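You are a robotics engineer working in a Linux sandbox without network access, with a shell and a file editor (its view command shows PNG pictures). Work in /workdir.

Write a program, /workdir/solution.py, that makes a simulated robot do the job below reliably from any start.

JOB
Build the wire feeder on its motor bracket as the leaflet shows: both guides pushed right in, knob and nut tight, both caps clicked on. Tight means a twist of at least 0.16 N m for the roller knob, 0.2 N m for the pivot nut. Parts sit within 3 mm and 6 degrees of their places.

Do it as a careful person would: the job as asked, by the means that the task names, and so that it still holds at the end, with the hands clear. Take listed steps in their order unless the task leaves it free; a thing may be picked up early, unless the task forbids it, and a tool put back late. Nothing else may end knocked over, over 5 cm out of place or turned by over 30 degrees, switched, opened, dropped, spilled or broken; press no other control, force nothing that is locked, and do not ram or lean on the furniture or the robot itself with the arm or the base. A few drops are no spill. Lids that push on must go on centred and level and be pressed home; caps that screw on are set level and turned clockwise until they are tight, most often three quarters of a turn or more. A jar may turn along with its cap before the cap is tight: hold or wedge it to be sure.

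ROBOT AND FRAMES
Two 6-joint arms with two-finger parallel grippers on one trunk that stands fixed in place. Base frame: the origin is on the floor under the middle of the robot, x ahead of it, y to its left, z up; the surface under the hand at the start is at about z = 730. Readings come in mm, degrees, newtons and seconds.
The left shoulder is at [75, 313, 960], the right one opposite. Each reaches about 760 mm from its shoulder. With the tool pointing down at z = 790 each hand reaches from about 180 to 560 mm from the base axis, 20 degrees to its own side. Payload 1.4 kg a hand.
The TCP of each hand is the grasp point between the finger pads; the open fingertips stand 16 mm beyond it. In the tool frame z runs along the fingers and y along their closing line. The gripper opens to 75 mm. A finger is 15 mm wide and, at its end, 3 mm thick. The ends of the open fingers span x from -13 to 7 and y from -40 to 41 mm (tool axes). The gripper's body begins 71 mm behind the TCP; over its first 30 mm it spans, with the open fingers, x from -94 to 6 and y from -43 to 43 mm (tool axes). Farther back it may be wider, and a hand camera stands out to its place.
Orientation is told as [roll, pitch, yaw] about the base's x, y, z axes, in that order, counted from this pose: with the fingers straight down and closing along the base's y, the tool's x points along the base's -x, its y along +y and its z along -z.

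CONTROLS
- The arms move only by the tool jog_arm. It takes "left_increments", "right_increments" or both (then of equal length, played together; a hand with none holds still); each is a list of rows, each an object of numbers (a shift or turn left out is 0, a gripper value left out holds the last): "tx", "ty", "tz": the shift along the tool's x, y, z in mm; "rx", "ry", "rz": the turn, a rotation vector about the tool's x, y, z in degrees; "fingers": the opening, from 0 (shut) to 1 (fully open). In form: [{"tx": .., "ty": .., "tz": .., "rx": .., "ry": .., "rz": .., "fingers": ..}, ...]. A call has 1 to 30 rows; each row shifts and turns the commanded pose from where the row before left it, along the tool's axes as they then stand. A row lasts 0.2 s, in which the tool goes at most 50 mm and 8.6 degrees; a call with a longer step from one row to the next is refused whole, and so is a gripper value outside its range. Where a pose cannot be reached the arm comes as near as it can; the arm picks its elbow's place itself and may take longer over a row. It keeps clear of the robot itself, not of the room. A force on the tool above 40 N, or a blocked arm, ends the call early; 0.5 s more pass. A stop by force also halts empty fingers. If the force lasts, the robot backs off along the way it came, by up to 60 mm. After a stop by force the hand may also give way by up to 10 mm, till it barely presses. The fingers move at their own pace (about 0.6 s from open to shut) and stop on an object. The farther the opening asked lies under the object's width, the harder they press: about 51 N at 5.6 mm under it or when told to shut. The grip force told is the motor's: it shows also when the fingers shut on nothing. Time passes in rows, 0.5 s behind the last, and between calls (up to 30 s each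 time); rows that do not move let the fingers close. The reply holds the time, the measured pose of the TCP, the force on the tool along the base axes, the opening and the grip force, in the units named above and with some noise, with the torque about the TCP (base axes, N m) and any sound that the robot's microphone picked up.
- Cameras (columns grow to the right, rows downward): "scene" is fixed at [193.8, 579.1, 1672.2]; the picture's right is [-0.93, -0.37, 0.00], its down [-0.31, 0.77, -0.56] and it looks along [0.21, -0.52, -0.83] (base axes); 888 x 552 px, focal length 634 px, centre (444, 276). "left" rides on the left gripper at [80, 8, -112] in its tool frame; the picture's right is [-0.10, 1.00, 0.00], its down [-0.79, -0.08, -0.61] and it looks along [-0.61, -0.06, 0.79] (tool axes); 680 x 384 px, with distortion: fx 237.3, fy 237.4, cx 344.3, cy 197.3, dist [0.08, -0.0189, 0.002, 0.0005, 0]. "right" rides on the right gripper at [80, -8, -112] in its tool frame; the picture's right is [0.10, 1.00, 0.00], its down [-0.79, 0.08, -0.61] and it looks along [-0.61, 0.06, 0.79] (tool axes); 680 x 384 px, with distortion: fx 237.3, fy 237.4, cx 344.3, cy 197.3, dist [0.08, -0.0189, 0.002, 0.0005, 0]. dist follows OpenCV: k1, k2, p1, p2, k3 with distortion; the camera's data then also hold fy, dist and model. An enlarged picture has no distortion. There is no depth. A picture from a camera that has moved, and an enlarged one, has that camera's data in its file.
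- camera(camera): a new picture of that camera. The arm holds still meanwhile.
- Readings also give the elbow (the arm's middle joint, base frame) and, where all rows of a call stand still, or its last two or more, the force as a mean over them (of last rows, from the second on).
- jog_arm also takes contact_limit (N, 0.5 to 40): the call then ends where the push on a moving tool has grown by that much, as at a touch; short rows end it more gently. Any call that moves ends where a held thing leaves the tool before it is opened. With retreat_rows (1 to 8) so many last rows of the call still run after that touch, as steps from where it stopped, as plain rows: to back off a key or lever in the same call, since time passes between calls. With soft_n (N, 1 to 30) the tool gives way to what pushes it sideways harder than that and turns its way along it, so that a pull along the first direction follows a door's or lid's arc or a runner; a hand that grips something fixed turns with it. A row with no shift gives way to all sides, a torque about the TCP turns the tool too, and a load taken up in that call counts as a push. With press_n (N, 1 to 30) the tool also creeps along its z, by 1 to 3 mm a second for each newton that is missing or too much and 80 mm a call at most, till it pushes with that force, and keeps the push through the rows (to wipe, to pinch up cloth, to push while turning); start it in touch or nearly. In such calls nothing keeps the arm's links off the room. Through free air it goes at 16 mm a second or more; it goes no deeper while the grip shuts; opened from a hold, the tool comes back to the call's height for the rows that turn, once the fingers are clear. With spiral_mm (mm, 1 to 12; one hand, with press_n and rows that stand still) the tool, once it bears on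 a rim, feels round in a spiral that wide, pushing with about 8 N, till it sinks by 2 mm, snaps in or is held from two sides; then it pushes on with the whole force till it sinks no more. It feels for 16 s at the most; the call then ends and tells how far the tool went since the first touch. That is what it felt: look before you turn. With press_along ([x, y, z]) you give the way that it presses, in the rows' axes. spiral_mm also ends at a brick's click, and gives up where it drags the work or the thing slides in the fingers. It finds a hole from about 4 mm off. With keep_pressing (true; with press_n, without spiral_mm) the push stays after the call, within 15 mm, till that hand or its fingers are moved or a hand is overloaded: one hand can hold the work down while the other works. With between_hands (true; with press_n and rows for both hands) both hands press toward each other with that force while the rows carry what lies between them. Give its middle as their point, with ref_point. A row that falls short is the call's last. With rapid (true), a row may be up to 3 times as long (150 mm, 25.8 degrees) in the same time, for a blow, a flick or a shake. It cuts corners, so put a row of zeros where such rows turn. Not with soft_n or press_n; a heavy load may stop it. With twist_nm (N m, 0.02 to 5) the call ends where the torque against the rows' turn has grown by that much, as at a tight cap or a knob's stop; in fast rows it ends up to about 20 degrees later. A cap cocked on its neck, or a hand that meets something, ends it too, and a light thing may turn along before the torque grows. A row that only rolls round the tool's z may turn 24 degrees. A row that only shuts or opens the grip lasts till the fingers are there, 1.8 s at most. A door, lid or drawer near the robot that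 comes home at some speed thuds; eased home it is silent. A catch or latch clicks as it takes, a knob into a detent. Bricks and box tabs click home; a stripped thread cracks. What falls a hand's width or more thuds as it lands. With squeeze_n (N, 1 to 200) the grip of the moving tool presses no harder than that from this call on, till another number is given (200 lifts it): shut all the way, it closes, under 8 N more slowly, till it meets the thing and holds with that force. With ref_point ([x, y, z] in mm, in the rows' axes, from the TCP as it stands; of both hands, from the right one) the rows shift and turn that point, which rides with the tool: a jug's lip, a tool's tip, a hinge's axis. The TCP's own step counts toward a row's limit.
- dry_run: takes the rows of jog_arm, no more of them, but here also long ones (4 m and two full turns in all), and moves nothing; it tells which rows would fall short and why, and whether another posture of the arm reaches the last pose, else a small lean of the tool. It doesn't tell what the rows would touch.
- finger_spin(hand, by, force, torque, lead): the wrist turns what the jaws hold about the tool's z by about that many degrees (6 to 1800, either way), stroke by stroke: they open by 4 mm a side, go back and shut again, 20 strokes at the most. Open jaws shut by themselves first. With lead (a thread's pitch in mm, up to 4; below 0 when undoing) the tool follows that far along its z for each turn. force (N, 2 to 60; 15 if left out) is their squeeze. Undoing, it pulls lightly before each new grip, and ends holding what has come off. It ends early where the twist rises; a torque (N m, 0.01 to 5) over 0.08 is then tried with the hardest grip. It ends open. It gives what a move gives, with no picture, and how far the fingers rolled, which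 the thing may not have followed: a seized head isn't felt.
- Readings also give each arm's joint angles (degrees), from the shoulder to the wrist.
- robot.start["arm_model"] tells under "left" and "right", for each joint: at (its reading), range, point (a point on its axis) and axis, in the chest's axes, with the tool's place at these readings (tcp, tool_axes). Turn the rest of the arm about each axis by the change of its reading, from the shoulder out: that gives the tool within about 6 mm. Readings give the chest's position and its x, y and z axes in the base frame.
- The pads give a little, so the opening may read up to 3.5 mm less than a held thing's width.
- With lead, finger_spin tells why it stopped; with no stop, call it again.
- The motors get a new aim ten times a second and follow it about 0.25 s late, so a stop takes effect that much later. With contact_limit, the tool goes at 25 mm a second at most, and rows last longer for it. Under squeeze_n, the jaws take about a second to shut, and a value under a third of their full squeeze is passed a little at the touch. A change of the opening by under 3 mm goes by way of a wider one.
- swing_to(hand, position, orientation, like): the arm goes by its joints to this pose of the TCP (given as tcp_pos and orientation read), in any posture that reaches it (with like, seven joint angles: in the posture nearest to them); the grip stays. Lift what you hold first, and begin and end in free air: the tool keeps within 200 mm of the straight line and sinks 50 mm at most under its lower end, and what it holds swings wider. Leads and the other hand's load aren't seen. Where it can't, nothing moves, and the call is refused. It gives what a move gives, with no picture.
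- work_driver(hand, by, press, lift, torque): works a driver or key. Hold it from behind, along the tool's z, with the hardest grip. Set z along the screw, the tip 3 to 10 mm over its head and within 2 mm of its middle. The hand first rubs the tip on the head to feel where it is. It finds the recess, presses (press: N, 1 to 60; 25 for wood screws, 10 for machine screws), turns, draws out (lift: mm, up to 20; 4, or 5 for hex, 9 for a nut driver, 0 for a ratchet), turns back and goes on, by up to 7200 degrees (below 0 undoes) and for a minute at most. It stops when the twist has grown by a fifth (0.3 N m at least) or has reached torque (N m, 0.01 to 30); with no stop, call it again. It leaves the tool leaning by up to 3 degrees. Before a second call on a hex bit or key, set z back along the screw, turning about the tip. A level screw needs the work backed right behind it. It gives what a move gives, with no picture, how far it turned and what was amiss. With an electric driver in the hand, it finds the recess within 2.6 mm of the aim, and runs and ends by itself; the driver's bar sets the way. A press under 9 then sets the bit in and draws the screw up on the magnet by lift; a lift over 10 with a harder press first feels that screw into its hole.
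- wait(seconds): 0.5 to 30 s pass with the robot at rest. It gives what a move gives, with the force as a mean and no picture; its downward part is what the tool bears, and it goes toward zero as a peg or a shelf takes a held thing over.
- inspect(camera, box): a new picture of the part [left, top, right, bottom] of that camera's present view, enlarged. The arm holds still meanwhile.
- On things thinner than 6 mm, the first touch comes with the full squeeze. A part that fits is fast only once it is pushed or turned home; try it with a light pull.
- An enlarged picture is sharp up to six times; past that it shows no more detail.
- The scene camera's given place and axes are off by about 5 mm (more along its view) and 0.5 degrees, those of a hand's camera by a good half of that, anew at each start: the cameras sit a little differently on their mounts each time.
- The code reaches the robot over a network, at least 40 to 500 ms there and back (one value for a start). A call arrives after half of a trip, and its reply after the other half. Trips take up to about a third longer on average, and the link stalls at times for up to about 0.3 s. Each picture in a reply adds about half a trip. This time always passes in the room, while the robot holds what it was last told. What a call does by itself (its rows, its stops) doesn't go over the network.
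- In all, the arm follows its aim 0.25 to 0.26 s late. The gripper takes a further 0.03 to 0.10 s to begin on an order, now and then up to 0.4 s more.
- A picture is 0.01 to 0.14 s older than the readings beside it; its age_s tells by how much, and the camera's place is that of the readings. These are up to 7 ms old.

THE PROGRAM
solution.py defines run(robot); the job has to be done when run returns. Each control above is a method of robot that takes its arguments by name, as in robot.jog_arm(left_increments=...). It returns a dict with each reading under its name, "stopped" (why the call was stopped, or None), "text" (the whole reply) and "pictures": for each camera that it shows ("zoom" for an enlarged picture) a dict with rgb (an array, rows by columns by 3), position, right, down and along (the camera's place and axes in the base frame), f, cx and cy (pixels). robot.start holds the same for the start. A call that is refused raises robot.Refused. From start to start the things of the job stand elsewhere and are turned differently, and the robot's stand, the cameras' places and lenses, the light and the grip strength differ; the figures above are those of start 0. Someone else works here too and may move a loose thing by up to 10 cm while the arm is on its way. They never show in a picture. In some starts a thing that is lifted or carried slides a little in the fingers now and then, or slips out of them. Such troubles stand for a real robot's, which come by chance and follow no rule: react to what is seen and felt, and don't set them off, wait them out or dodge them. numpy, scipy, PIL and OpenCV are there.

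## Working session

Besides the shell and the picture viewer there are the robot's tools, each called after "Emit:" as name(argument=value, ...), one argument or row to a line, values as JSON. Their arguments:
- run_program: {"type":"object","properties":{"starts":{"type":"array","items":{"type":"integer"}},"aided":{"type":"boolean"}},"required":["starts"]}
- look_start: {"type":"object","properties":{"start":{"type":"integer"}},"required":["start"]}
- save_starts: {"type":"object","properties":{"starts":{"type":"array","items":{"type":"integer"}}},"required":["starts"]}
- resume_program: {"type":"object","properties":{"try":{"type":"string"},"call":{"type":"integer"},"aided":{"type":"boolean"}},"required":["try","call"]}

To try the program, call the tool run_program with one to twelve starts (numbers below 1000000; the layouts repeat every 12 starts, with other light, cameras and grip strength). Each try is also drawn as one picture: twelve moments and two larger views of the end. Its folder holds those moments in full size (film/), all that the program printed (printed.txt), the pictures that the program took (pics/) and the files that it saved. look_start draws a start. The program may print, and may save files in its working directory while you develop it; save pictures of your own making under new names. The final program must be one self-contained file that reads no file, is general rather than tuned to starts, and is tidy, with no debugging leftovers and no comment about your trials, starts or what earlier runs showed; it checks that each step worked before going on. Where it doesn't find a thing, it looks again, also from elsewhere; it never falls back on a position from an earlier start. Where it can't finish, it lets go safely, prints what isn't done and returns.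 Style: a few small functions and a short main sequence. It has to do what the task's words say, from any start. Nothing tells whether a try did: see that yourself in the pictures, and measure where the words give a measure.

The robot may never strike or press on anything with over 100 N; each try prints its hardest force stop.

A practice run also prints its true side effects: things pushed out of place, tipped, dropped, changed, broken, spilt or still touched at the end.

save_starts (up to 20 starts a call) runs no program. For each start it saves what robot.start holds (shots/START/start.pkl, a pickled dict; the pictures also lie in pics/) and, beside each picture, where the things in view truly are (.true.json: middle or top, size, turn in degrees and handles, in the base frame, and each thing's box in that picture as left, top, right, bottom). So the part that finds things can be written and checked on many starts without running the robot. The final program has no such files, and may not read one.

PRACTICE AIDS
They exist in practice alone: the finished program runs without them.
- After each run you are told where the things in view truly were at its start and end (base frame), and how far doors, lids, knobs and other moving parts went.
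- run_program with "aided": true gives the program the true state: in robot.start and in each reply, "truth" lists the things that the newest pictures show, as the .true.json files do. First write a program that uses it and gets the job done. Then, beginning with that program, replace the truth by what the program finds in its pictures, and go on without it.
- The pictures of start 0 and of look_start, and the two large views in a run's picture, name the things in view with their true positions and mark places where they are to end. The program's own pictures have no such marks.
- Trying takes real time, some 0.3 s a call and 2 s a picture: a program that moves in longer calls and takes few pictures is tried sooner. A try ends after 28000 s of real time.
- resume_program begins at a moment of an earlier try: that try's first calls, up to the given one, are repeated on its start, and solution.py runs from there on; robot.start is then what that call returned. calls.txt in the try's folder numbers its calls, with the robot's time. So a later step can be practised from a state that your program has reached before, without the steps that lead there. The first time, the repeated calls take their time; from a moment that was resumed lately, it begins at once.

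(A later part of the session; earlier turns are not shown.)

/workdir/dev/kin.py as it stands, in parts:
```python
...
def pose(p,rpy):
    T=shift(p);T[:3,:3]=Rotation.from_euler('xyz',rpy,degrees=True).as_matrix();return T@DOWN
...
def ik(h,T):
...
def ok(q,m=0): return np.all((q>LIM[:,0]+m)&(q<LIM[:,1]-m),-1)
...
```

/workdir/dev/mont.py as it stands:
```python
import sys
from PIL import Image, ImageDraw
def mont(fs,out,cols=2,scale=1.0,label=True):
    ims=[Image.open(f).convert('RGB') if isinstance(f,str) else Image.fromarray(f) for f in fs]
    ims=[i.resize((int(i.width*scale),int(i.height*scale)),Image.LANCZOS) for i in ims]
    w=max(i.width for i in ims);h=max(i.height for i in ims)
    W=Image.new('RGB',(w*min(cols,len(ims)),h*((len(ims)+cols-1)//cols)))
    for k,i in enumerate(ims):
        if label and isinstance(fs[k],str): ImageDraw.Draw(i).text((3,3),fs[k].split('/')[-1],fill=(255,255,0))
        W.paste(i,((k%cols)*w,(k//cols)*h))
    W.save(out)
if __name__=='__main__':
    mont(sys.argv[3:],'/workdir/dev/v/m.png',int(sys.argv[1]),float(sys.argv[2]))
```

Emit:
run_program(
  starts=[2,3,6],
)

```text
start 2: the program crashed; ended at 7 s after 14 calls; force stops 0; side effects: none; picture: runs/008_start2/film.png
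truly, at the start (base frame, mm): feed motor bracket middle [404.0, -28.0, 781.0], turned -102.0 degrees; drive roller middle [572.0, 2.0, 736.0], turned -159.0 degrees; inlet guide middle [566.0, 283.0, 736.0], turned -154.0 degrees; outlet guide middle [383.0, -188.0, 736.0], turned -143.0 degrees; pressure arm middle [222.0, 230.0, 744.0], turned -31.0 degrees; pressure bearing middle [286.0, -161.0, 734.0], turned 139.0 degrees; tension lever middle [249.0, -405.0, 738.0], turned -161.0 degrees; roller knob middle [337.0, 140.0, 748.0], turned -90.0 degrees; pivot nut middle [440.0, 120.0, 747.0], turned 38.0 degrees; bearing cap middle [258.0, -306.0, 746.0], turned -8.0 degrees; lever cap middle [356.0, -337.0, 746.0], turned 100.0 degrees; roller parts board middle [410.0, 180.0, 742.0], turned -90.0 degrees; lever parts board middle [359.0, -324.0, 742.0], turned -82.0 degrees
truly, at the end (base frame, mm): feed motor bracket middle [404.0, -28.0, 781.0], turned -102.0 degrees; drive roller middle [572.0, 2.0, 736.0], turned -159.0 degrees; inlet guide middle [566.0, 283.0, 736.0], turned -154.0 degrees; outlet guide middle [383.0, -188.0, 736.0], turned -143.0 degrees; pressure arm middle [222.0, 230.0, 744.0], turned -31.0 degrees; pressure bearing middle [286.0, -161.0, 734.0], turned 139.0 degrees; tension lever middle [249.0, -405.0, 738.0], turned -161.0 degrees; roller knob middle [337.0, 140.0, 748.0], turned -90.0 degrees; pivot nut middle [440.0, 120.0, 747.0], turned 38.0 degrees; bearing cap middle [258.0, -306.0, 746.0], turned -8.0 degrees; lever cap middle [356.0, -337.0, 746.0], turned 100.0 degrees; lever parts board middle [359.0, -324.0, 742.0], turned -82.0 degrees; castor wheel middle [375.0, -601.0, 746.0], turned to -0.1 degrees (shut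 0.0, open 360.0); locking peg middle [272.0, -664.0, 747.0], turned -90.0 degrees; castor bag middle [383.0, -628.0, 751.0]; castor fork middle [383.0, -620.0, 750.0], turned to -1.6 degrees (shut 0.0, open 360.0)
truly, parts that move: castor wheel turns from 0 (shut) to 360 (open) degrees: -0.1 at the start, -0.1 to -0.1 on the way, -0.1 at the end; castor fork turns from 0 (shut) to 360 (open) degrees: -1.6 at the start, -1.6 to -1.6 on the way, -1.6 at the end
Traceback (most recent call last):
  File "solution.py", line 23, in run
    A.swing(pose([300,300*SIDE[h],1000],[0,25,0]));A.swing(pose([400,300*SIDE[h],860],[0,20,0]))
    ~~~~~~~^^^^^^^^^^^^^^^^^^^^^^^^^^^^^^^^^^^^^^^
  File "/workdir/dev/kin.py", line 53, in swing
    r=s.robot.swing_to(hand=s.h,position=T[:3,3].tolist(),orientation=rpy(T).tolist());s.cmd=T.copy();return s.note(r,tag)
Refused: it found no way there; nothing moved

start 3: the program crashed; ended at 5 s after 14 calls; force stops 0; side effects: none; picture: runs/008_start3/film.png
truly, at the start (base frame, mm): feed motor bracket middle [415.0, -29.0, 781.0], turned 42.0 degrees; drive roller middle [242.0, 78.0, 736.0], turned -37.0 degrees; inlet guide middle [560.0, 261.0, 736.0], turned 112.0 degrees; outlet guide middle [449.0, -187.0, 746.0], turned 99.0 degrees; pressure arm middle [340.0, 337.0, 744.0], turned 3.0 degrees; pressure bearing middle [239.0, -50.0, 734.0], turned 109.0 degrees; tension lever middle [281.0, -234.0, 742.0], turned 143.0 degrees; roller knob middle [263.0, 225.0, 738.0], turned 164.0 degrees; pivot nut middle [542.0, 119.0, 737.0], turned 112.0 degrees; bearing cap middle [272.0, -321.0, 736.0], turned 140.0 degrees; lever cap middle [393.0, -374.0, 736.0], turned -60.0 degrees; roller parts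 board middle [410.0, 230.0, 742.0], turned -90.0 degrees; lever parts board middle [410.0, -250.0, 742.0], turned -90.0 degrees; wire feeder leaflet middle [707.0, 38.0, 863.0], turned -90.0 degrees
truly, at the end (base frame, mm): feed motor bracket middle [415.0, -29.0, 781.0], turned 42.0 degrees; drive roller middle [242.0, 78.0, 736.0], turned -37.0 degrees; inlet guide middle [560.0, 261.0, 736.0], turned 112.0 degrees; outlet guide middle [449.0, -187.0, 746.0], turned 99.0 degrees; pressure arm middle [340.0, 337.0, 744.0], turned 3.0 degrees; pressure bearing middle [239.0, -50.0, 734.0], turned 109.0 degrees; tension lever middle [281.0, -234.0, 742.0], turned 143.0 degrees; roller knob middle [263.0, 225.0, 738.0], turned 164.0 degrees; pivot nut middle [542.0, 119.0, 737.0], turned 112.0 degrees; bearing cap middle [272.0, -321.0, 736.0], turned 140.0 degrees; lever cap middle [393.0, -374.0, 736.0], turned -60.0 degrees; locking peg middle [272.0, -614.0, 747.0], turned -90.0 degrees; castor wheel middle [376.0, -550.0, 746.0], turned to -0.1 degrees (shut 0.0, open 360.0); castor bag middle [383.0, -578.0, 751.0]; castor fork middle [383.0, -570.0, 750.0], turned to -1.6 degrees (shut 0.0, open 360.0); base castor middle [386.0, -589.0, 755.0], turned 174.0 degrees
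truly, parts that move: castor wheel turns from 0 (shut) to 360 (open) degrees: -0.1 at the start, -0.1 to -0.1 on the way, -0.1 at the end; castor fork turns from 0 (shut) to 360 (open) degrees: -1.6 at the start, -1.6 to -1.6 on the way, -1.6 at the end
Traceback (most recent call last):
  File "solution.py", line 23, in run
    A.swing(pose([300,300*SIDE[h],1000],[0,25,0]));A.swing(pose([400,300*SIDE[h],860],[0,20,0]))
    ~~~~~~~^^^^^^^^^^^^^^^^^^^^^^^^^^^^^^^^^^^^^^^
  File "/workdir/dev/kin.py", line 53, in swing
    r=s.robot.swing_to(hand=s.h,position=T[:3,3].tolist(),orientation=rpy(T).tolist());s.cmd=T.copy();return s.note(r,tag)
Refused: it found no way there; nothing moved

start 6: the program crashed; ended at 43 s after 54 calls; force stops 0; side effects: none; picture: runs/008_start6/film.png
truly, at the start (base frame, mm): feed motor bracket middle [422.0, -55.0, 781.0], turned -45.0 degrees; drive roller middle [542.0, 298.0, 736.0], turned 126.0 degrees; inlet guide middle [515.0, 224.0, 746.0], turned 109.0 degrees; outlet guide middle [422.0, -286.0, 746.0], turned 177.0 degrees; pressure arm middle [318.0, 245.0, 744.0], turned -128.0 degrees; pressure bearing middle [537.0, -262.0, 744.0], turned -88.0 degrees; tension lever middle [563.0, -206.0, 738.0], turned 80.0 degrees; roller knob middle [374.0, 107.0, 748.0], turned -13.0 degrees; pivot nut middle [549.0, 168.0, 747.0], turned -165.0 degrees; bearing cap middle [299.0, -346.0, 736.0], turned 138.0 degrees; lever cap middle [485.0, -461.0, 736.0], turned -177.0 degrees; roller parts board middle [466.0, 166.0, 742.0], turned -89.0 degrees; locking peg middle [322.0, -664.0, 747.0], turned -90.0 degrees; castor wheel middle [425.0, -601.0, 746.0], turned to -0.1 degrees (shut 0.0, open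 360.0); castor bag middle [433.0, -628.0, 751.0]; castor fork middle [433.0, -620.0, 750.0], turned to -1.6 degrees (shut 0.0, open 360.0)
truly, at the end (base frame, mm): feed motor bracket middle [422.0, -55.0, 781.0], turned -45.0 degrees; drive roller middle [542.0, 298.0, 736.0], turned 126.0 degrees; inlet guide middle [515.0, 224.0, 746.0], turned 109.0 degrees; outlet guide middle [422.0, -286.0, 746.0], turned 177.0 degrees; pressure arm middle [318.0, 245.0, 744.0], turned -128.0 degrees; pressure bearing middle [537.0, -262.0, 744.0], turned -88.0 degrees; tension lever middle [563.0, -206.0, 738.0], turned 80.0 degrees; roller knob middle [374.0, 107.0, 748.0], turned -13.0 degrees; pivot nut middle [549.0, 168.0, 747.0], turned -165.0 degrees; bearing cap middle [299.0, -346.0, 736.0], turned 138.0 degrees; lever cap middle [485.0, -461.0, 736.0], turned -177.0 degrees; locking peg middle [322.0, -664.0, 747.0], turned -90.0 degrees; lever parts board middle [460.0, -300.0, 742.0], turned -90.0 degrees; castor bag middle [433.0, -628.0, 751.0]; locking peg middle [322.0, -718.0, 747.0], turned -90.0 degrees; peg board middle [322.0, -745.0, 738.0], turned -90.0 degrees
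truly, parts that move: castor wheel turns from 0 (shut) to 360 (open) degrees: -0.1 at the start, -0.1 to -0.1 on the way, -0.1 at the end; castor fork turns from 0 (shut) to 360 (open) degrees: -1.6 at the start, -1.6 to -1.6 on the way, -1.6 at the end
Traceback (most recent call last):
  File "solution.py", line 23, in run
    A.swing(pose([300,300*SIDE[h],1000],[0,25,0]));A.swing(pose([400,300*SIDE[h],860],[0,20,0]))
    ~~~~~~~^^^^^^^^^^^^^^^^^^^^^^^^^^^^^^^^^^^^^^^
  File "/workdir/dev/kin.py", line 53, in swing
    r=s.robot.swing_to(hand=s.h,position=T[:3,3].tolist(),orientation=rpy(T).tolist());s.cmd=T.copy();return s.note(r,tag)
Refused: it found no way there; nothing moved
```

```bash
cd /workdir; sed -i 's/A.swing(pose(\[300,300\*SIDE\[h\],1000\],\[0,25,0\]));A.swing(pose(\[400,300\*SIDE\[h\],860\],\[0,20,0\]))/A.swing(pose([400,300*SIDE[h],860],[0,10,0]))/' solution.py; cd dev; python3 -c "
from kin import *
print(ik('left',pose([400,300,860],[0,10,0])))
for z in (740,830,880,950,1000,1050):
    print(z,[(p,[(min(x),max(x)) if x else None for x in [[r for r in range(40,760,5) if ok(ik('left',pose([60+r,300,z],[0,p,0])),4)]]][0]) for p in (-45,-30,-15,0,15,30,45)])
"
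```

```text
[ 0.   38.66 82.91 68.43 -0.    0.  ]
740 [(-45, (260, 670)), (-30, (205, 615)), (-15, (140, 555)), (0, (80, 490)), (15, (40, 425)), (30, (40, 350)), (45, (40, 270))]
830 [(-45, (235, 665)), (-30, (125, 605)), (-15, (40, 540)), (0, (40, 475)), (15, (40, 395)), (30, (40, 310)), (45, (40, 225))]
880 [(-45, (135, 660)), (-30, (60, 595)), (-15, (40, 525)), (0, (40, 455)), (15, (40, 365)), (30, (40, 265)), (45, (40, 175))]
950 [(-45, (90, 635)), (-30, (50, 565)), (-15, (50, 495)), (0, (50, 400)), (15, (65, 265)), (30, None), (45, None)]
1000 [(-45, (90, 610)), (-30, (65, 540)), (-15, (85, 455)), (0, (135, 320)), (15, None), (30, None), (45, None)]
1050 [(-45, (90, 580)), (-30, (100, 505)), (-15, (155, 390)), (0, None), (15, None), (30, None), (45, None)]
```

Emit:
run_program(
  starts=[2,3,6],
)

```text
start 2: the program ran to its end; ended at 127 s after 132 calls; force stops 0; side effects: none; picture: runs/009_start2/film.png
truly, at the start (base frame, mm): feed motor bracket middle [404.0, -28.0, 781.0], turned -102.0 degrees; drive roller middle [572.0, 2.0, 736.0], turned -159.0 degrees; inlet guide middle [566.0, 283.0, 736.0], turned -154.0 degrees; outlet guide middle [383.0, -188.0, 736.0], turned -143.0 degrees; pressure arm middle [222.0, 230.0, 744.0], turned -31.0 degrees; pressure bearing middle [286.0, -161.0, 734.0], turned 139.0 degrees; tension lever middle [249.0, -405.0, 738.0], turned -161.0 degrees; roller knob middle [337.0, 140.0, 748.0], turned -90.0 degrees; pivot nut middle [440.0, 120.0, 747.0], turned 38.0 degrees; bearing cap middle [258.0, -306.0, 746.0], turned -8.0 degrees; lever cap middle [356.0, -337.0, 746.0], turned 100.0 degrees; roller parts board middle [410.0, 180.0, 742.0], turned -90.0 degrees; lever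 parts board middle [359.0, -324.0, 742.0], turned -82.0 degrees
truly, at the end (base frame, mm): feed motor bracket middle [404.0, -28.0, 781.0], turned -102.0 degrees; drive roller middle [572.0, 2.0, 736.0], turned -159.0 degrees; inlet guide middle [566.0, 283.0, 736.0], turned -154.0 degrees; outlet guide middle [383.0, -188.0, 736.0], turned -143.0 degrees; pressure arm middle [222.0, 230.0, 744.0], turned -31.0 degrees; pressure bearing middle [271.0, -70.0, 734.0], turned 137.0 degrees; tension lever middle [249.0, -405.0, 738.0], turned -161.0 degrees; roller knob middle [337.0, 140.0, 748.0], turned -90.0 degrees; pivot nut middle [440.0, 120.0, 747.0], turned 38.0 degrees; bearing cap middle [258.0, -306.0, 746.0], turned -8.0 degrees; lever cap middle [356.0, -337.0, 746.0], turned 100.0 degrees; lever parts board middle [359.0, -324.0, 742.0], turned -82.0 degrees; castor wheel middle [375.0, -601.0, 746.0], turned to -0.1 degrees (shut 0.0, open 360.0); locking peg middle [272.0, -664.0, 747.0], turned -90.0 degrees; castor fork middle [383.0, -620.0, 750.0], turned to -1.6 degrees (shut 0.0, open 360.0); castor bag middle [383.0, -628.0, 751.0]
truly, parts that move: castor wheel turns from 0 (shut) to 360 (open) degrees: -0.1 at the start, -0.1 to -0.1 on the way, -0.1 at the end; castor fork turns from 0 (shut) to 360 (open) degrees: -1.6 at the start, -1.6 to -1.6 on the way, -1.6 at the end

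start 3: the program ran to its end; ended at 105 s after 132 calls; force stops 0; side effects: none; picture: runs/009_start3/film.png
truly, at the start (base frame, mm): feed motor bracket middle [415.0, -29.0, 781.0], turned 42.0 degrees; drive roller middle [242.0, 78.0, 736.0], turned -37.0 degrees; inlet guide middle [560.0, 261.0, 736.0], turned 112.0 degrees; outlet guide middle [449.0, -187.0, 746.0], turned 99.0 degrees; pressure arm middle [340.0, 337.0, 744.0], turned 3.0 degrees; pressure bearing middle [239.0, -50.0, 734.0], turned 109.0 degrees; tension lever middle [281.0, -234.0, 742.0], turned 143.0 degrees; roller knob middle [263.0, 225.0, 738.0], turned 164.0 degrees; pivot nut middle [542.0, 119.0, 737.0], turned 112.0 degrees; bearing cap middle [272.0, -321.0, 736.0], turned 140.0 degrees; lever cap middle [393.0, -374.0, 736.0], turned -60.0 degrees; roller parts board middle [410.0, 230.0, 742.0], turned -90.0 degrees; lever parts board middle [410.0, -250.0, 742.0], turned -90.0 degrees; wire feeder leaflet middle [707.0, 38.0, 863.0], turned -90.0 degrees
truly, at the end (base frame, mm): feed motor bracket middle [415.0, -29.0, 781.0], turned 42.0 degrees; drive roller middle [242.0, 78.0, 736.0], turned -37.0 degrees; inlet guide middle [560.0, 261.0, 736.0], turned 112.0 degrees; outlet guide middle [449.0, -187.0, 746.0], turned 99.0 degrees; pressure arm middle [340.0, 337.0, 744.0], turned 3.0 degrees; pressure bearing middle [239.0, -50.0, 734.0], turned 109.0 degrees; tension lever middle [281.0, -234.0, 742.0], turned 143.0 degrees; roller knob middle [263.0, 225.0, 738.0], turned 164.0 degrees; pivot nut middle [542.0, 119.0, 737.0], turned 112.0 degrees; bearing cap middle [272.0, -321.0, 736.0], turned 140.0 degrees; lever cap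 middle [393.0, -374.0, 736.0], turned -60.0 degrees; locking peg middle [272.0, -614.0, 747.0], turned -90.0 degrees; castor wheel middle [376.0, -550.0, 746.0], turned to -0.1 degrees (shut 0.0, open 360.0); castor bag middle [383.0, -578.0, 751.0]; castor fork middle [383.0, -570.0, 750.0], turned to -1.6 degrees (shut 0.0, open 360.0); base castor middle [386.0, -589.0, 755.0], turned 174.0 degrees
truly, parts that move: castor wheel turns from 0 (shut) to 360 (open) degrees: -0.1 at the start, -0.1 to -0.1 on the way, -0.1 at the end; castor fork turns from 0 (shut) to 360 (open) degrees: -1.6 at the start, -1.6 to -1.5 on the way, -1.6 at the end

start 6: the program ran to its end; ended at 162 s after 171 calls; force stops 0; side effects: none; picture: runs/009_start6/film.png
truly, at the start (base frame, mm): feed motor bracket middle [422.0, -55.0, 781.0], turned -45.0 degrees; drive roller middle [542.0, 298.0, 736.0], turned 126.0 degrees; inlet guide middle [515.0, 224.0, 746.0], turned 109.0 degrees; outlet guide middle [422.0, -286.0, 746.0], turned 177.0 degrees; pressure arm middle [318.0, 245.0, 744.0], turned -128.0 degrees; pressure bearing middle [537.0, -262.0, 744.0], turned -88.0 degrees; tension lever middle [563.0, -206.0, 738.0], turned 80.0 degrees; roller knob middle [374.0, 107.0, 748.0], turned -13.0 degrees; pivot nut middle [549.0, 168.0, 747.0], turned -165.0 degrees; bearing cap middle [299.0, -346.0, 736.0], turned 138.0 degrees; lever cap middle [485.0, -461.0, 736.0], turned -177.0 degrees; roller parts board middle [466.0, 166.0, 742.0], turned -89.0 degrees; locking peg middle [322.0, -664.0, 747.0], turned -90.0 degrees; castor wheel middle [425.0, -601.0, 746.0], turned to -0.1 degrees (shut 0.0, open 360.0); castor bag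 middle [433.0, -628.0, 751.0]; castor fork middle [433.0, -620.0, 750.0], turned to -1.6 degrees (shut 0.0, open 360.0)
truly, at the end (base frame, mm): feed motor bracket middle [422.0, -55.0, 781.0], turned -45.0 degrees; drive roller middle [542.0, 298.0, 736.0], turned 126.0 degrees; inlet guide middle [515.0, 224.0, 746.0], turned 109.0 degrees; outlet guide middle [422.0, -286.0, 746.0], turned 177.0 degrees; pressure arm middle [293.0, 219.0, 744.0], turned -129.0 degrees; pressure bearing middle [537.0, -262.0, 744.0], turned -88.0 degrees; tension lever middle [563.0, -206.0, 738.0], turned 80.0 degrees; roller knob middle [374.0, 107.0, 748.0], turned -13.0 degrees; pivot nut middle [549.0, 168.0, 747.0], turned -165.0 degrees; bearing cap middle [299.0, -346.0, 736.0], turned 138.0 degrees; lever cap middle [485.0, -461.0, 736.0], turned -177.0 degrees; castor wheel middle [425.0, -601.0, 746.0], turned to -0.1 degrees (shut 0.0, open 360.0); lever parts board middle [460.0, -300.0, 742.0], turned -90.0 degrees; castor fork middle [433.0, -620.0, 750.0], turned to -1.6 degrees (shut 0.0, open 360.0); castor bag middle [433.0, -628.0, 751.0]; base castor middle [436.0, -639.0, 755.0], turned 174.0 degrees
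truly, parts that move: castor wheel turns from 0 (shut) to 360 (open) degrees: -0.1 at the start, -0.1 to -0.1 on the way, -0.1 at the end; castor fork turns from 0 (shut) to 360 (open) degrees: -1.6 at the start, -1.6 to -1.5 on the way, -1.6 at the end; castor fork turns from 0 (shut) to 360 (open) degrees: -1.6 at the start, -1.6 to -1.6 on the way, -1.6 at the end; castor fork turns from 0 (shut) to 360 (open) degrees: -1.5 at the start, -1.5 to -1.5 on the way, -1.5 at the end
```

```bash
cd /workdir/dev; cat > p0.py <<'E'
from dv import *
V={s:pickle.load(open(f'../runs/009_start{s}/views.pkl','rb')) for s in (2,3,6)}
def get(n,cams=('left','right'),ss=(2,3,6)): return [(s,h,r,p) for s in ss for m,h,r,p in V[s] if m==n and h in cams]
if __name__=='__main__':
    a=[p['rgb'] for s,h,r,p in get('grip',('scene',))];b=[p['rgb'] for s,h,r,p in get('tip',('scene',))]
    mont([x[:,120:770] for x in a[::2]+a[5:6]]+[x[:,120:770] for x in b[1::2]+b[4:5]],'v/m.png',4,.68)
    mont([p['rgb'] for s,h,r,p in get('pressure arm')]+[cv2.resize(p['rgb'],(618,384)) for s,h,r,p in get('pressure arm',('scene',))],'v/m2.png',3,.85)
E
python3 p0.py
```

```text
(no output)
```

View /workdir/dev/v/m.png

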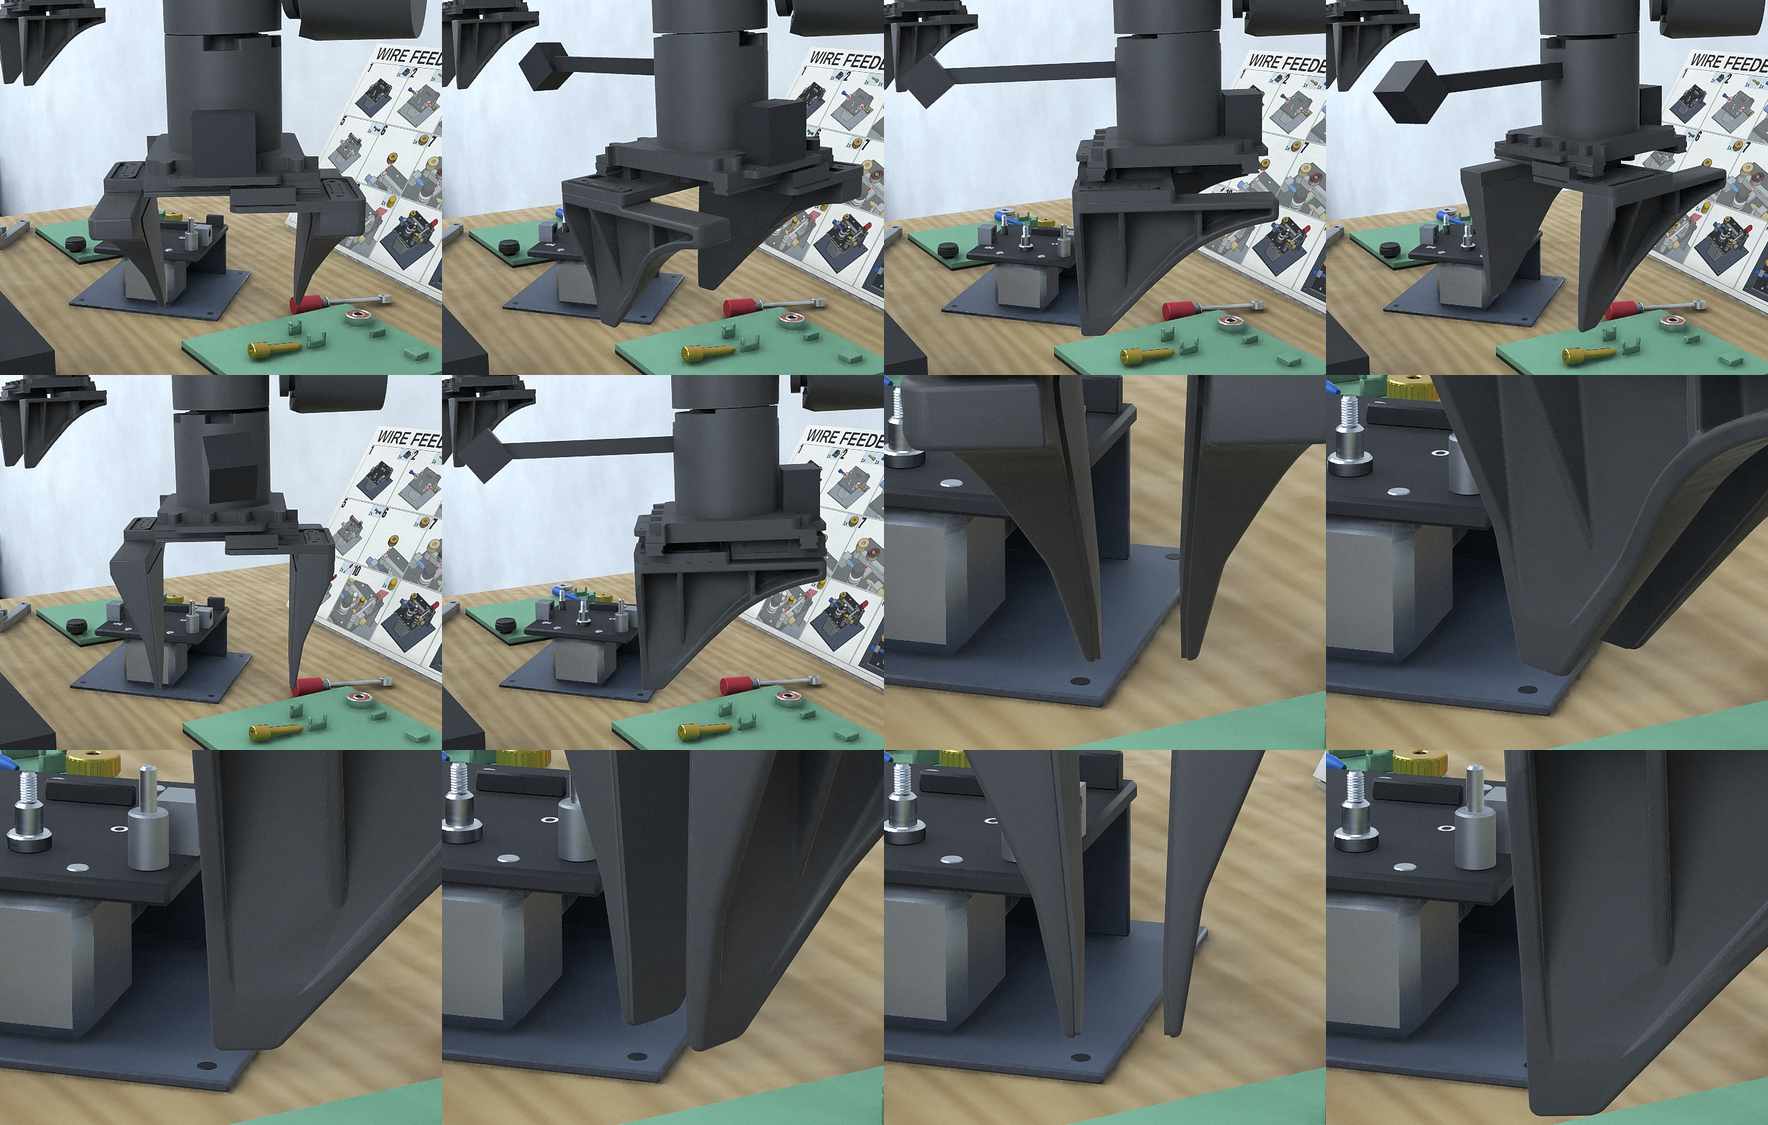

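View /workdir/dev/v/m2.png

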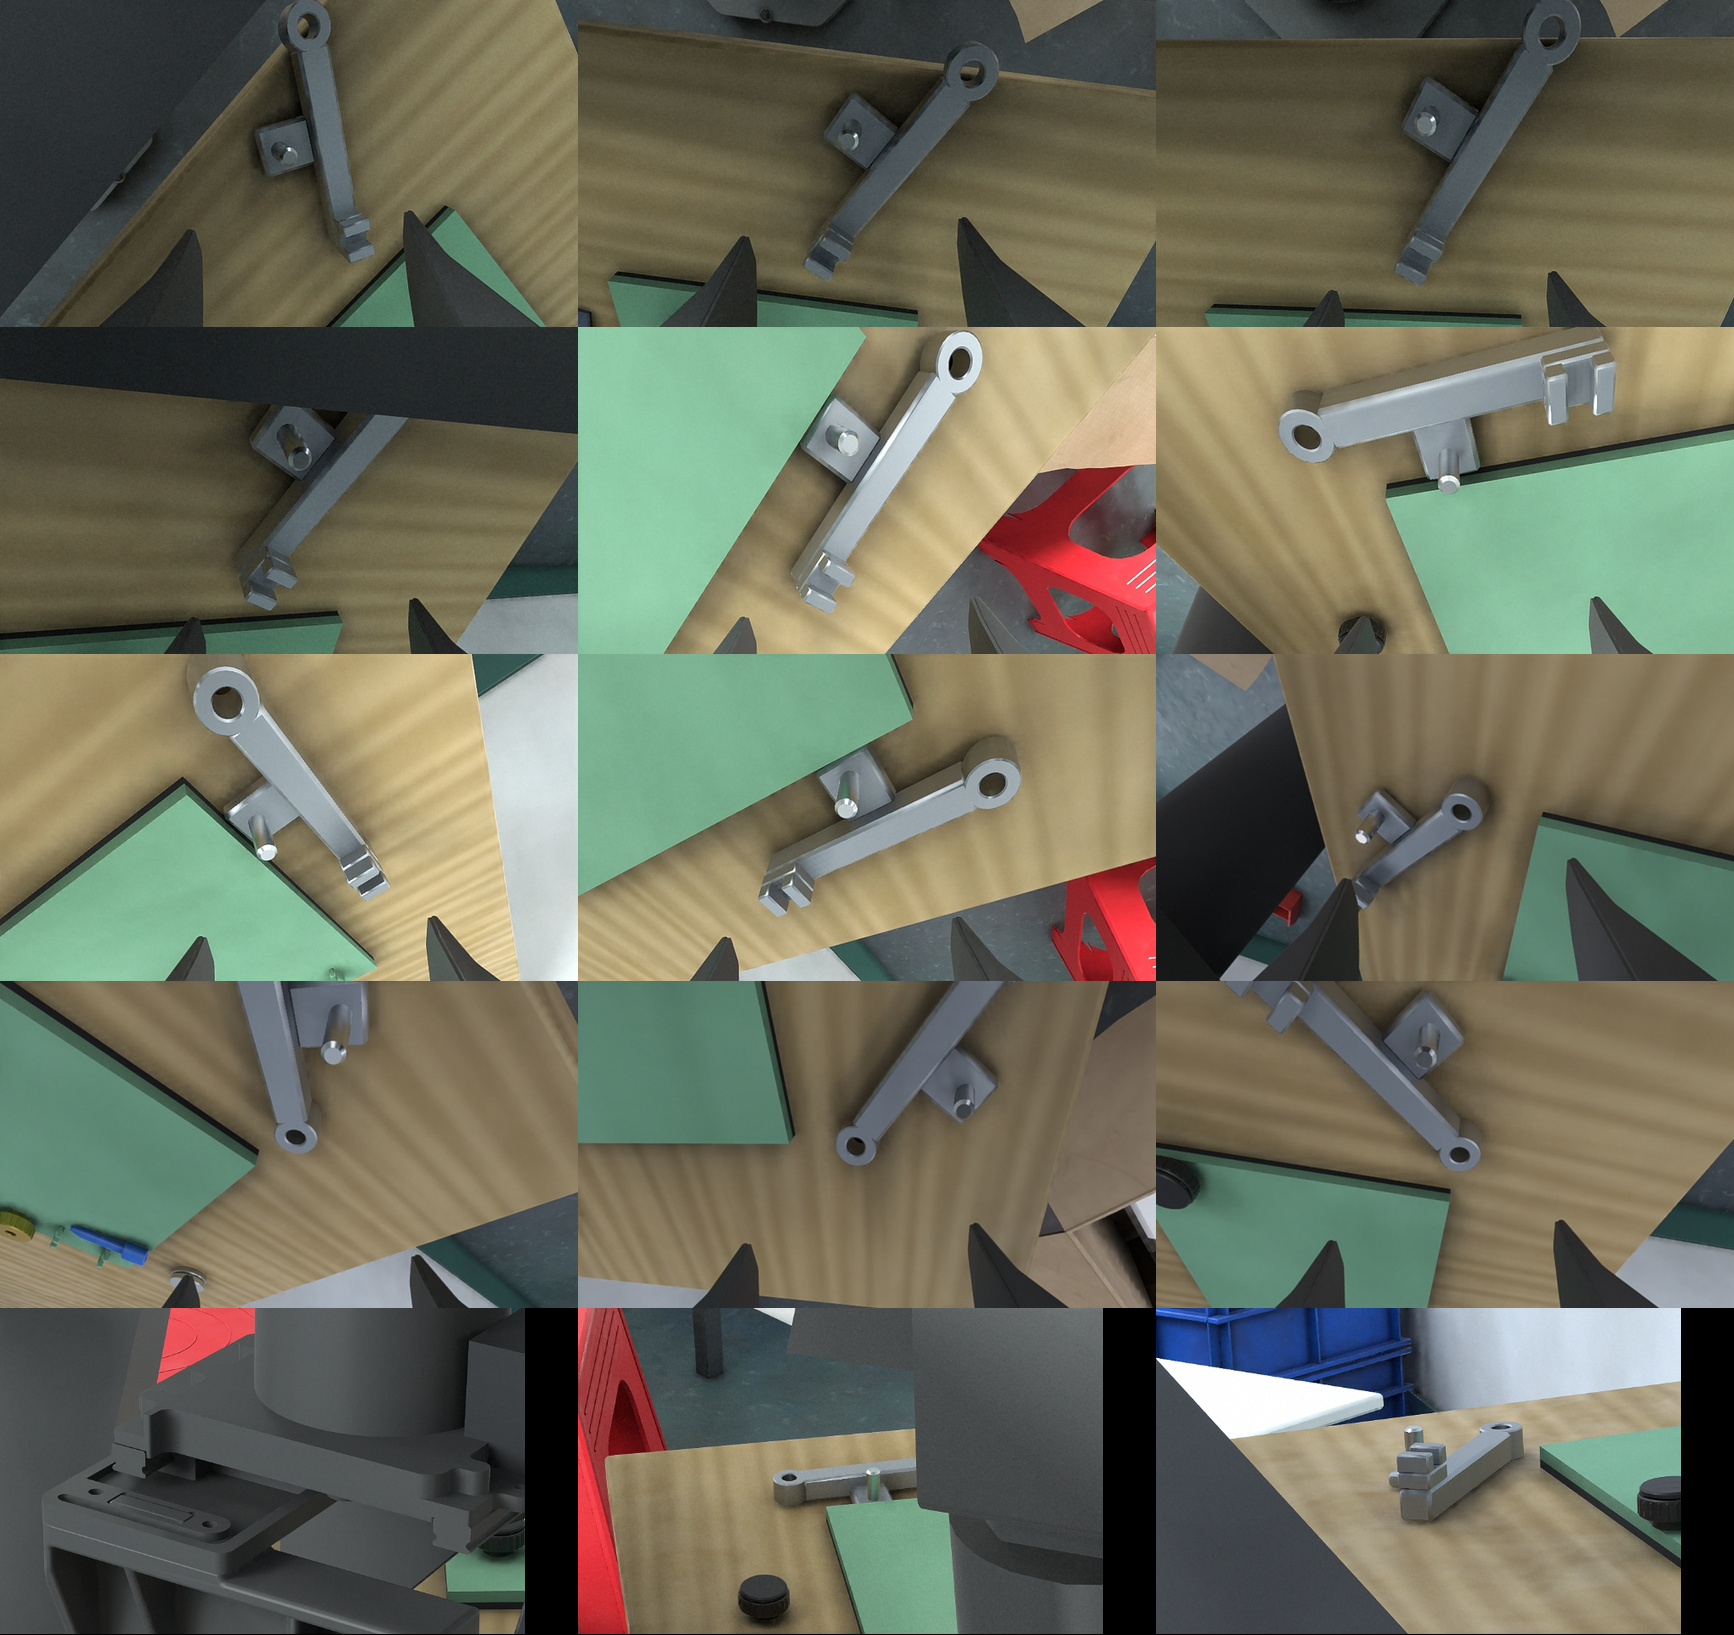

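```bash
cd /workdir/dev; cat > p1.py <<'E'
from p0 import *
ims=[]
for n in ('drive roller','roller knob','pivot nut','pressure bearing','bearing cap','lever cap'):
    ims+=[p['rgb'][20:364,168:512] for s,h,r,p in get(n)][:6]
    ims+=[cv2.resize(p['rgb'][176:376,344:544],(344,344),interpolation=cv2.INTER_CUBIC) for s,h,r,p in get(n,('scene',),(2,6))]
mont(ims,'v/m.png',8,.68)
ims=[]
for n in ('inlet guide','outlet guide','tension lever'):
    ims+=[p['rgb'] for s,h,r,p in get(n)][:6]
    ims+=[p['rgb'][84:468,104:784] for s,h,r,p in get(n,('scene',),(2,6))]
mont(ims,'v/m2.png',4,.68)
E
python3 p1.py
```

```text
(no output)
```

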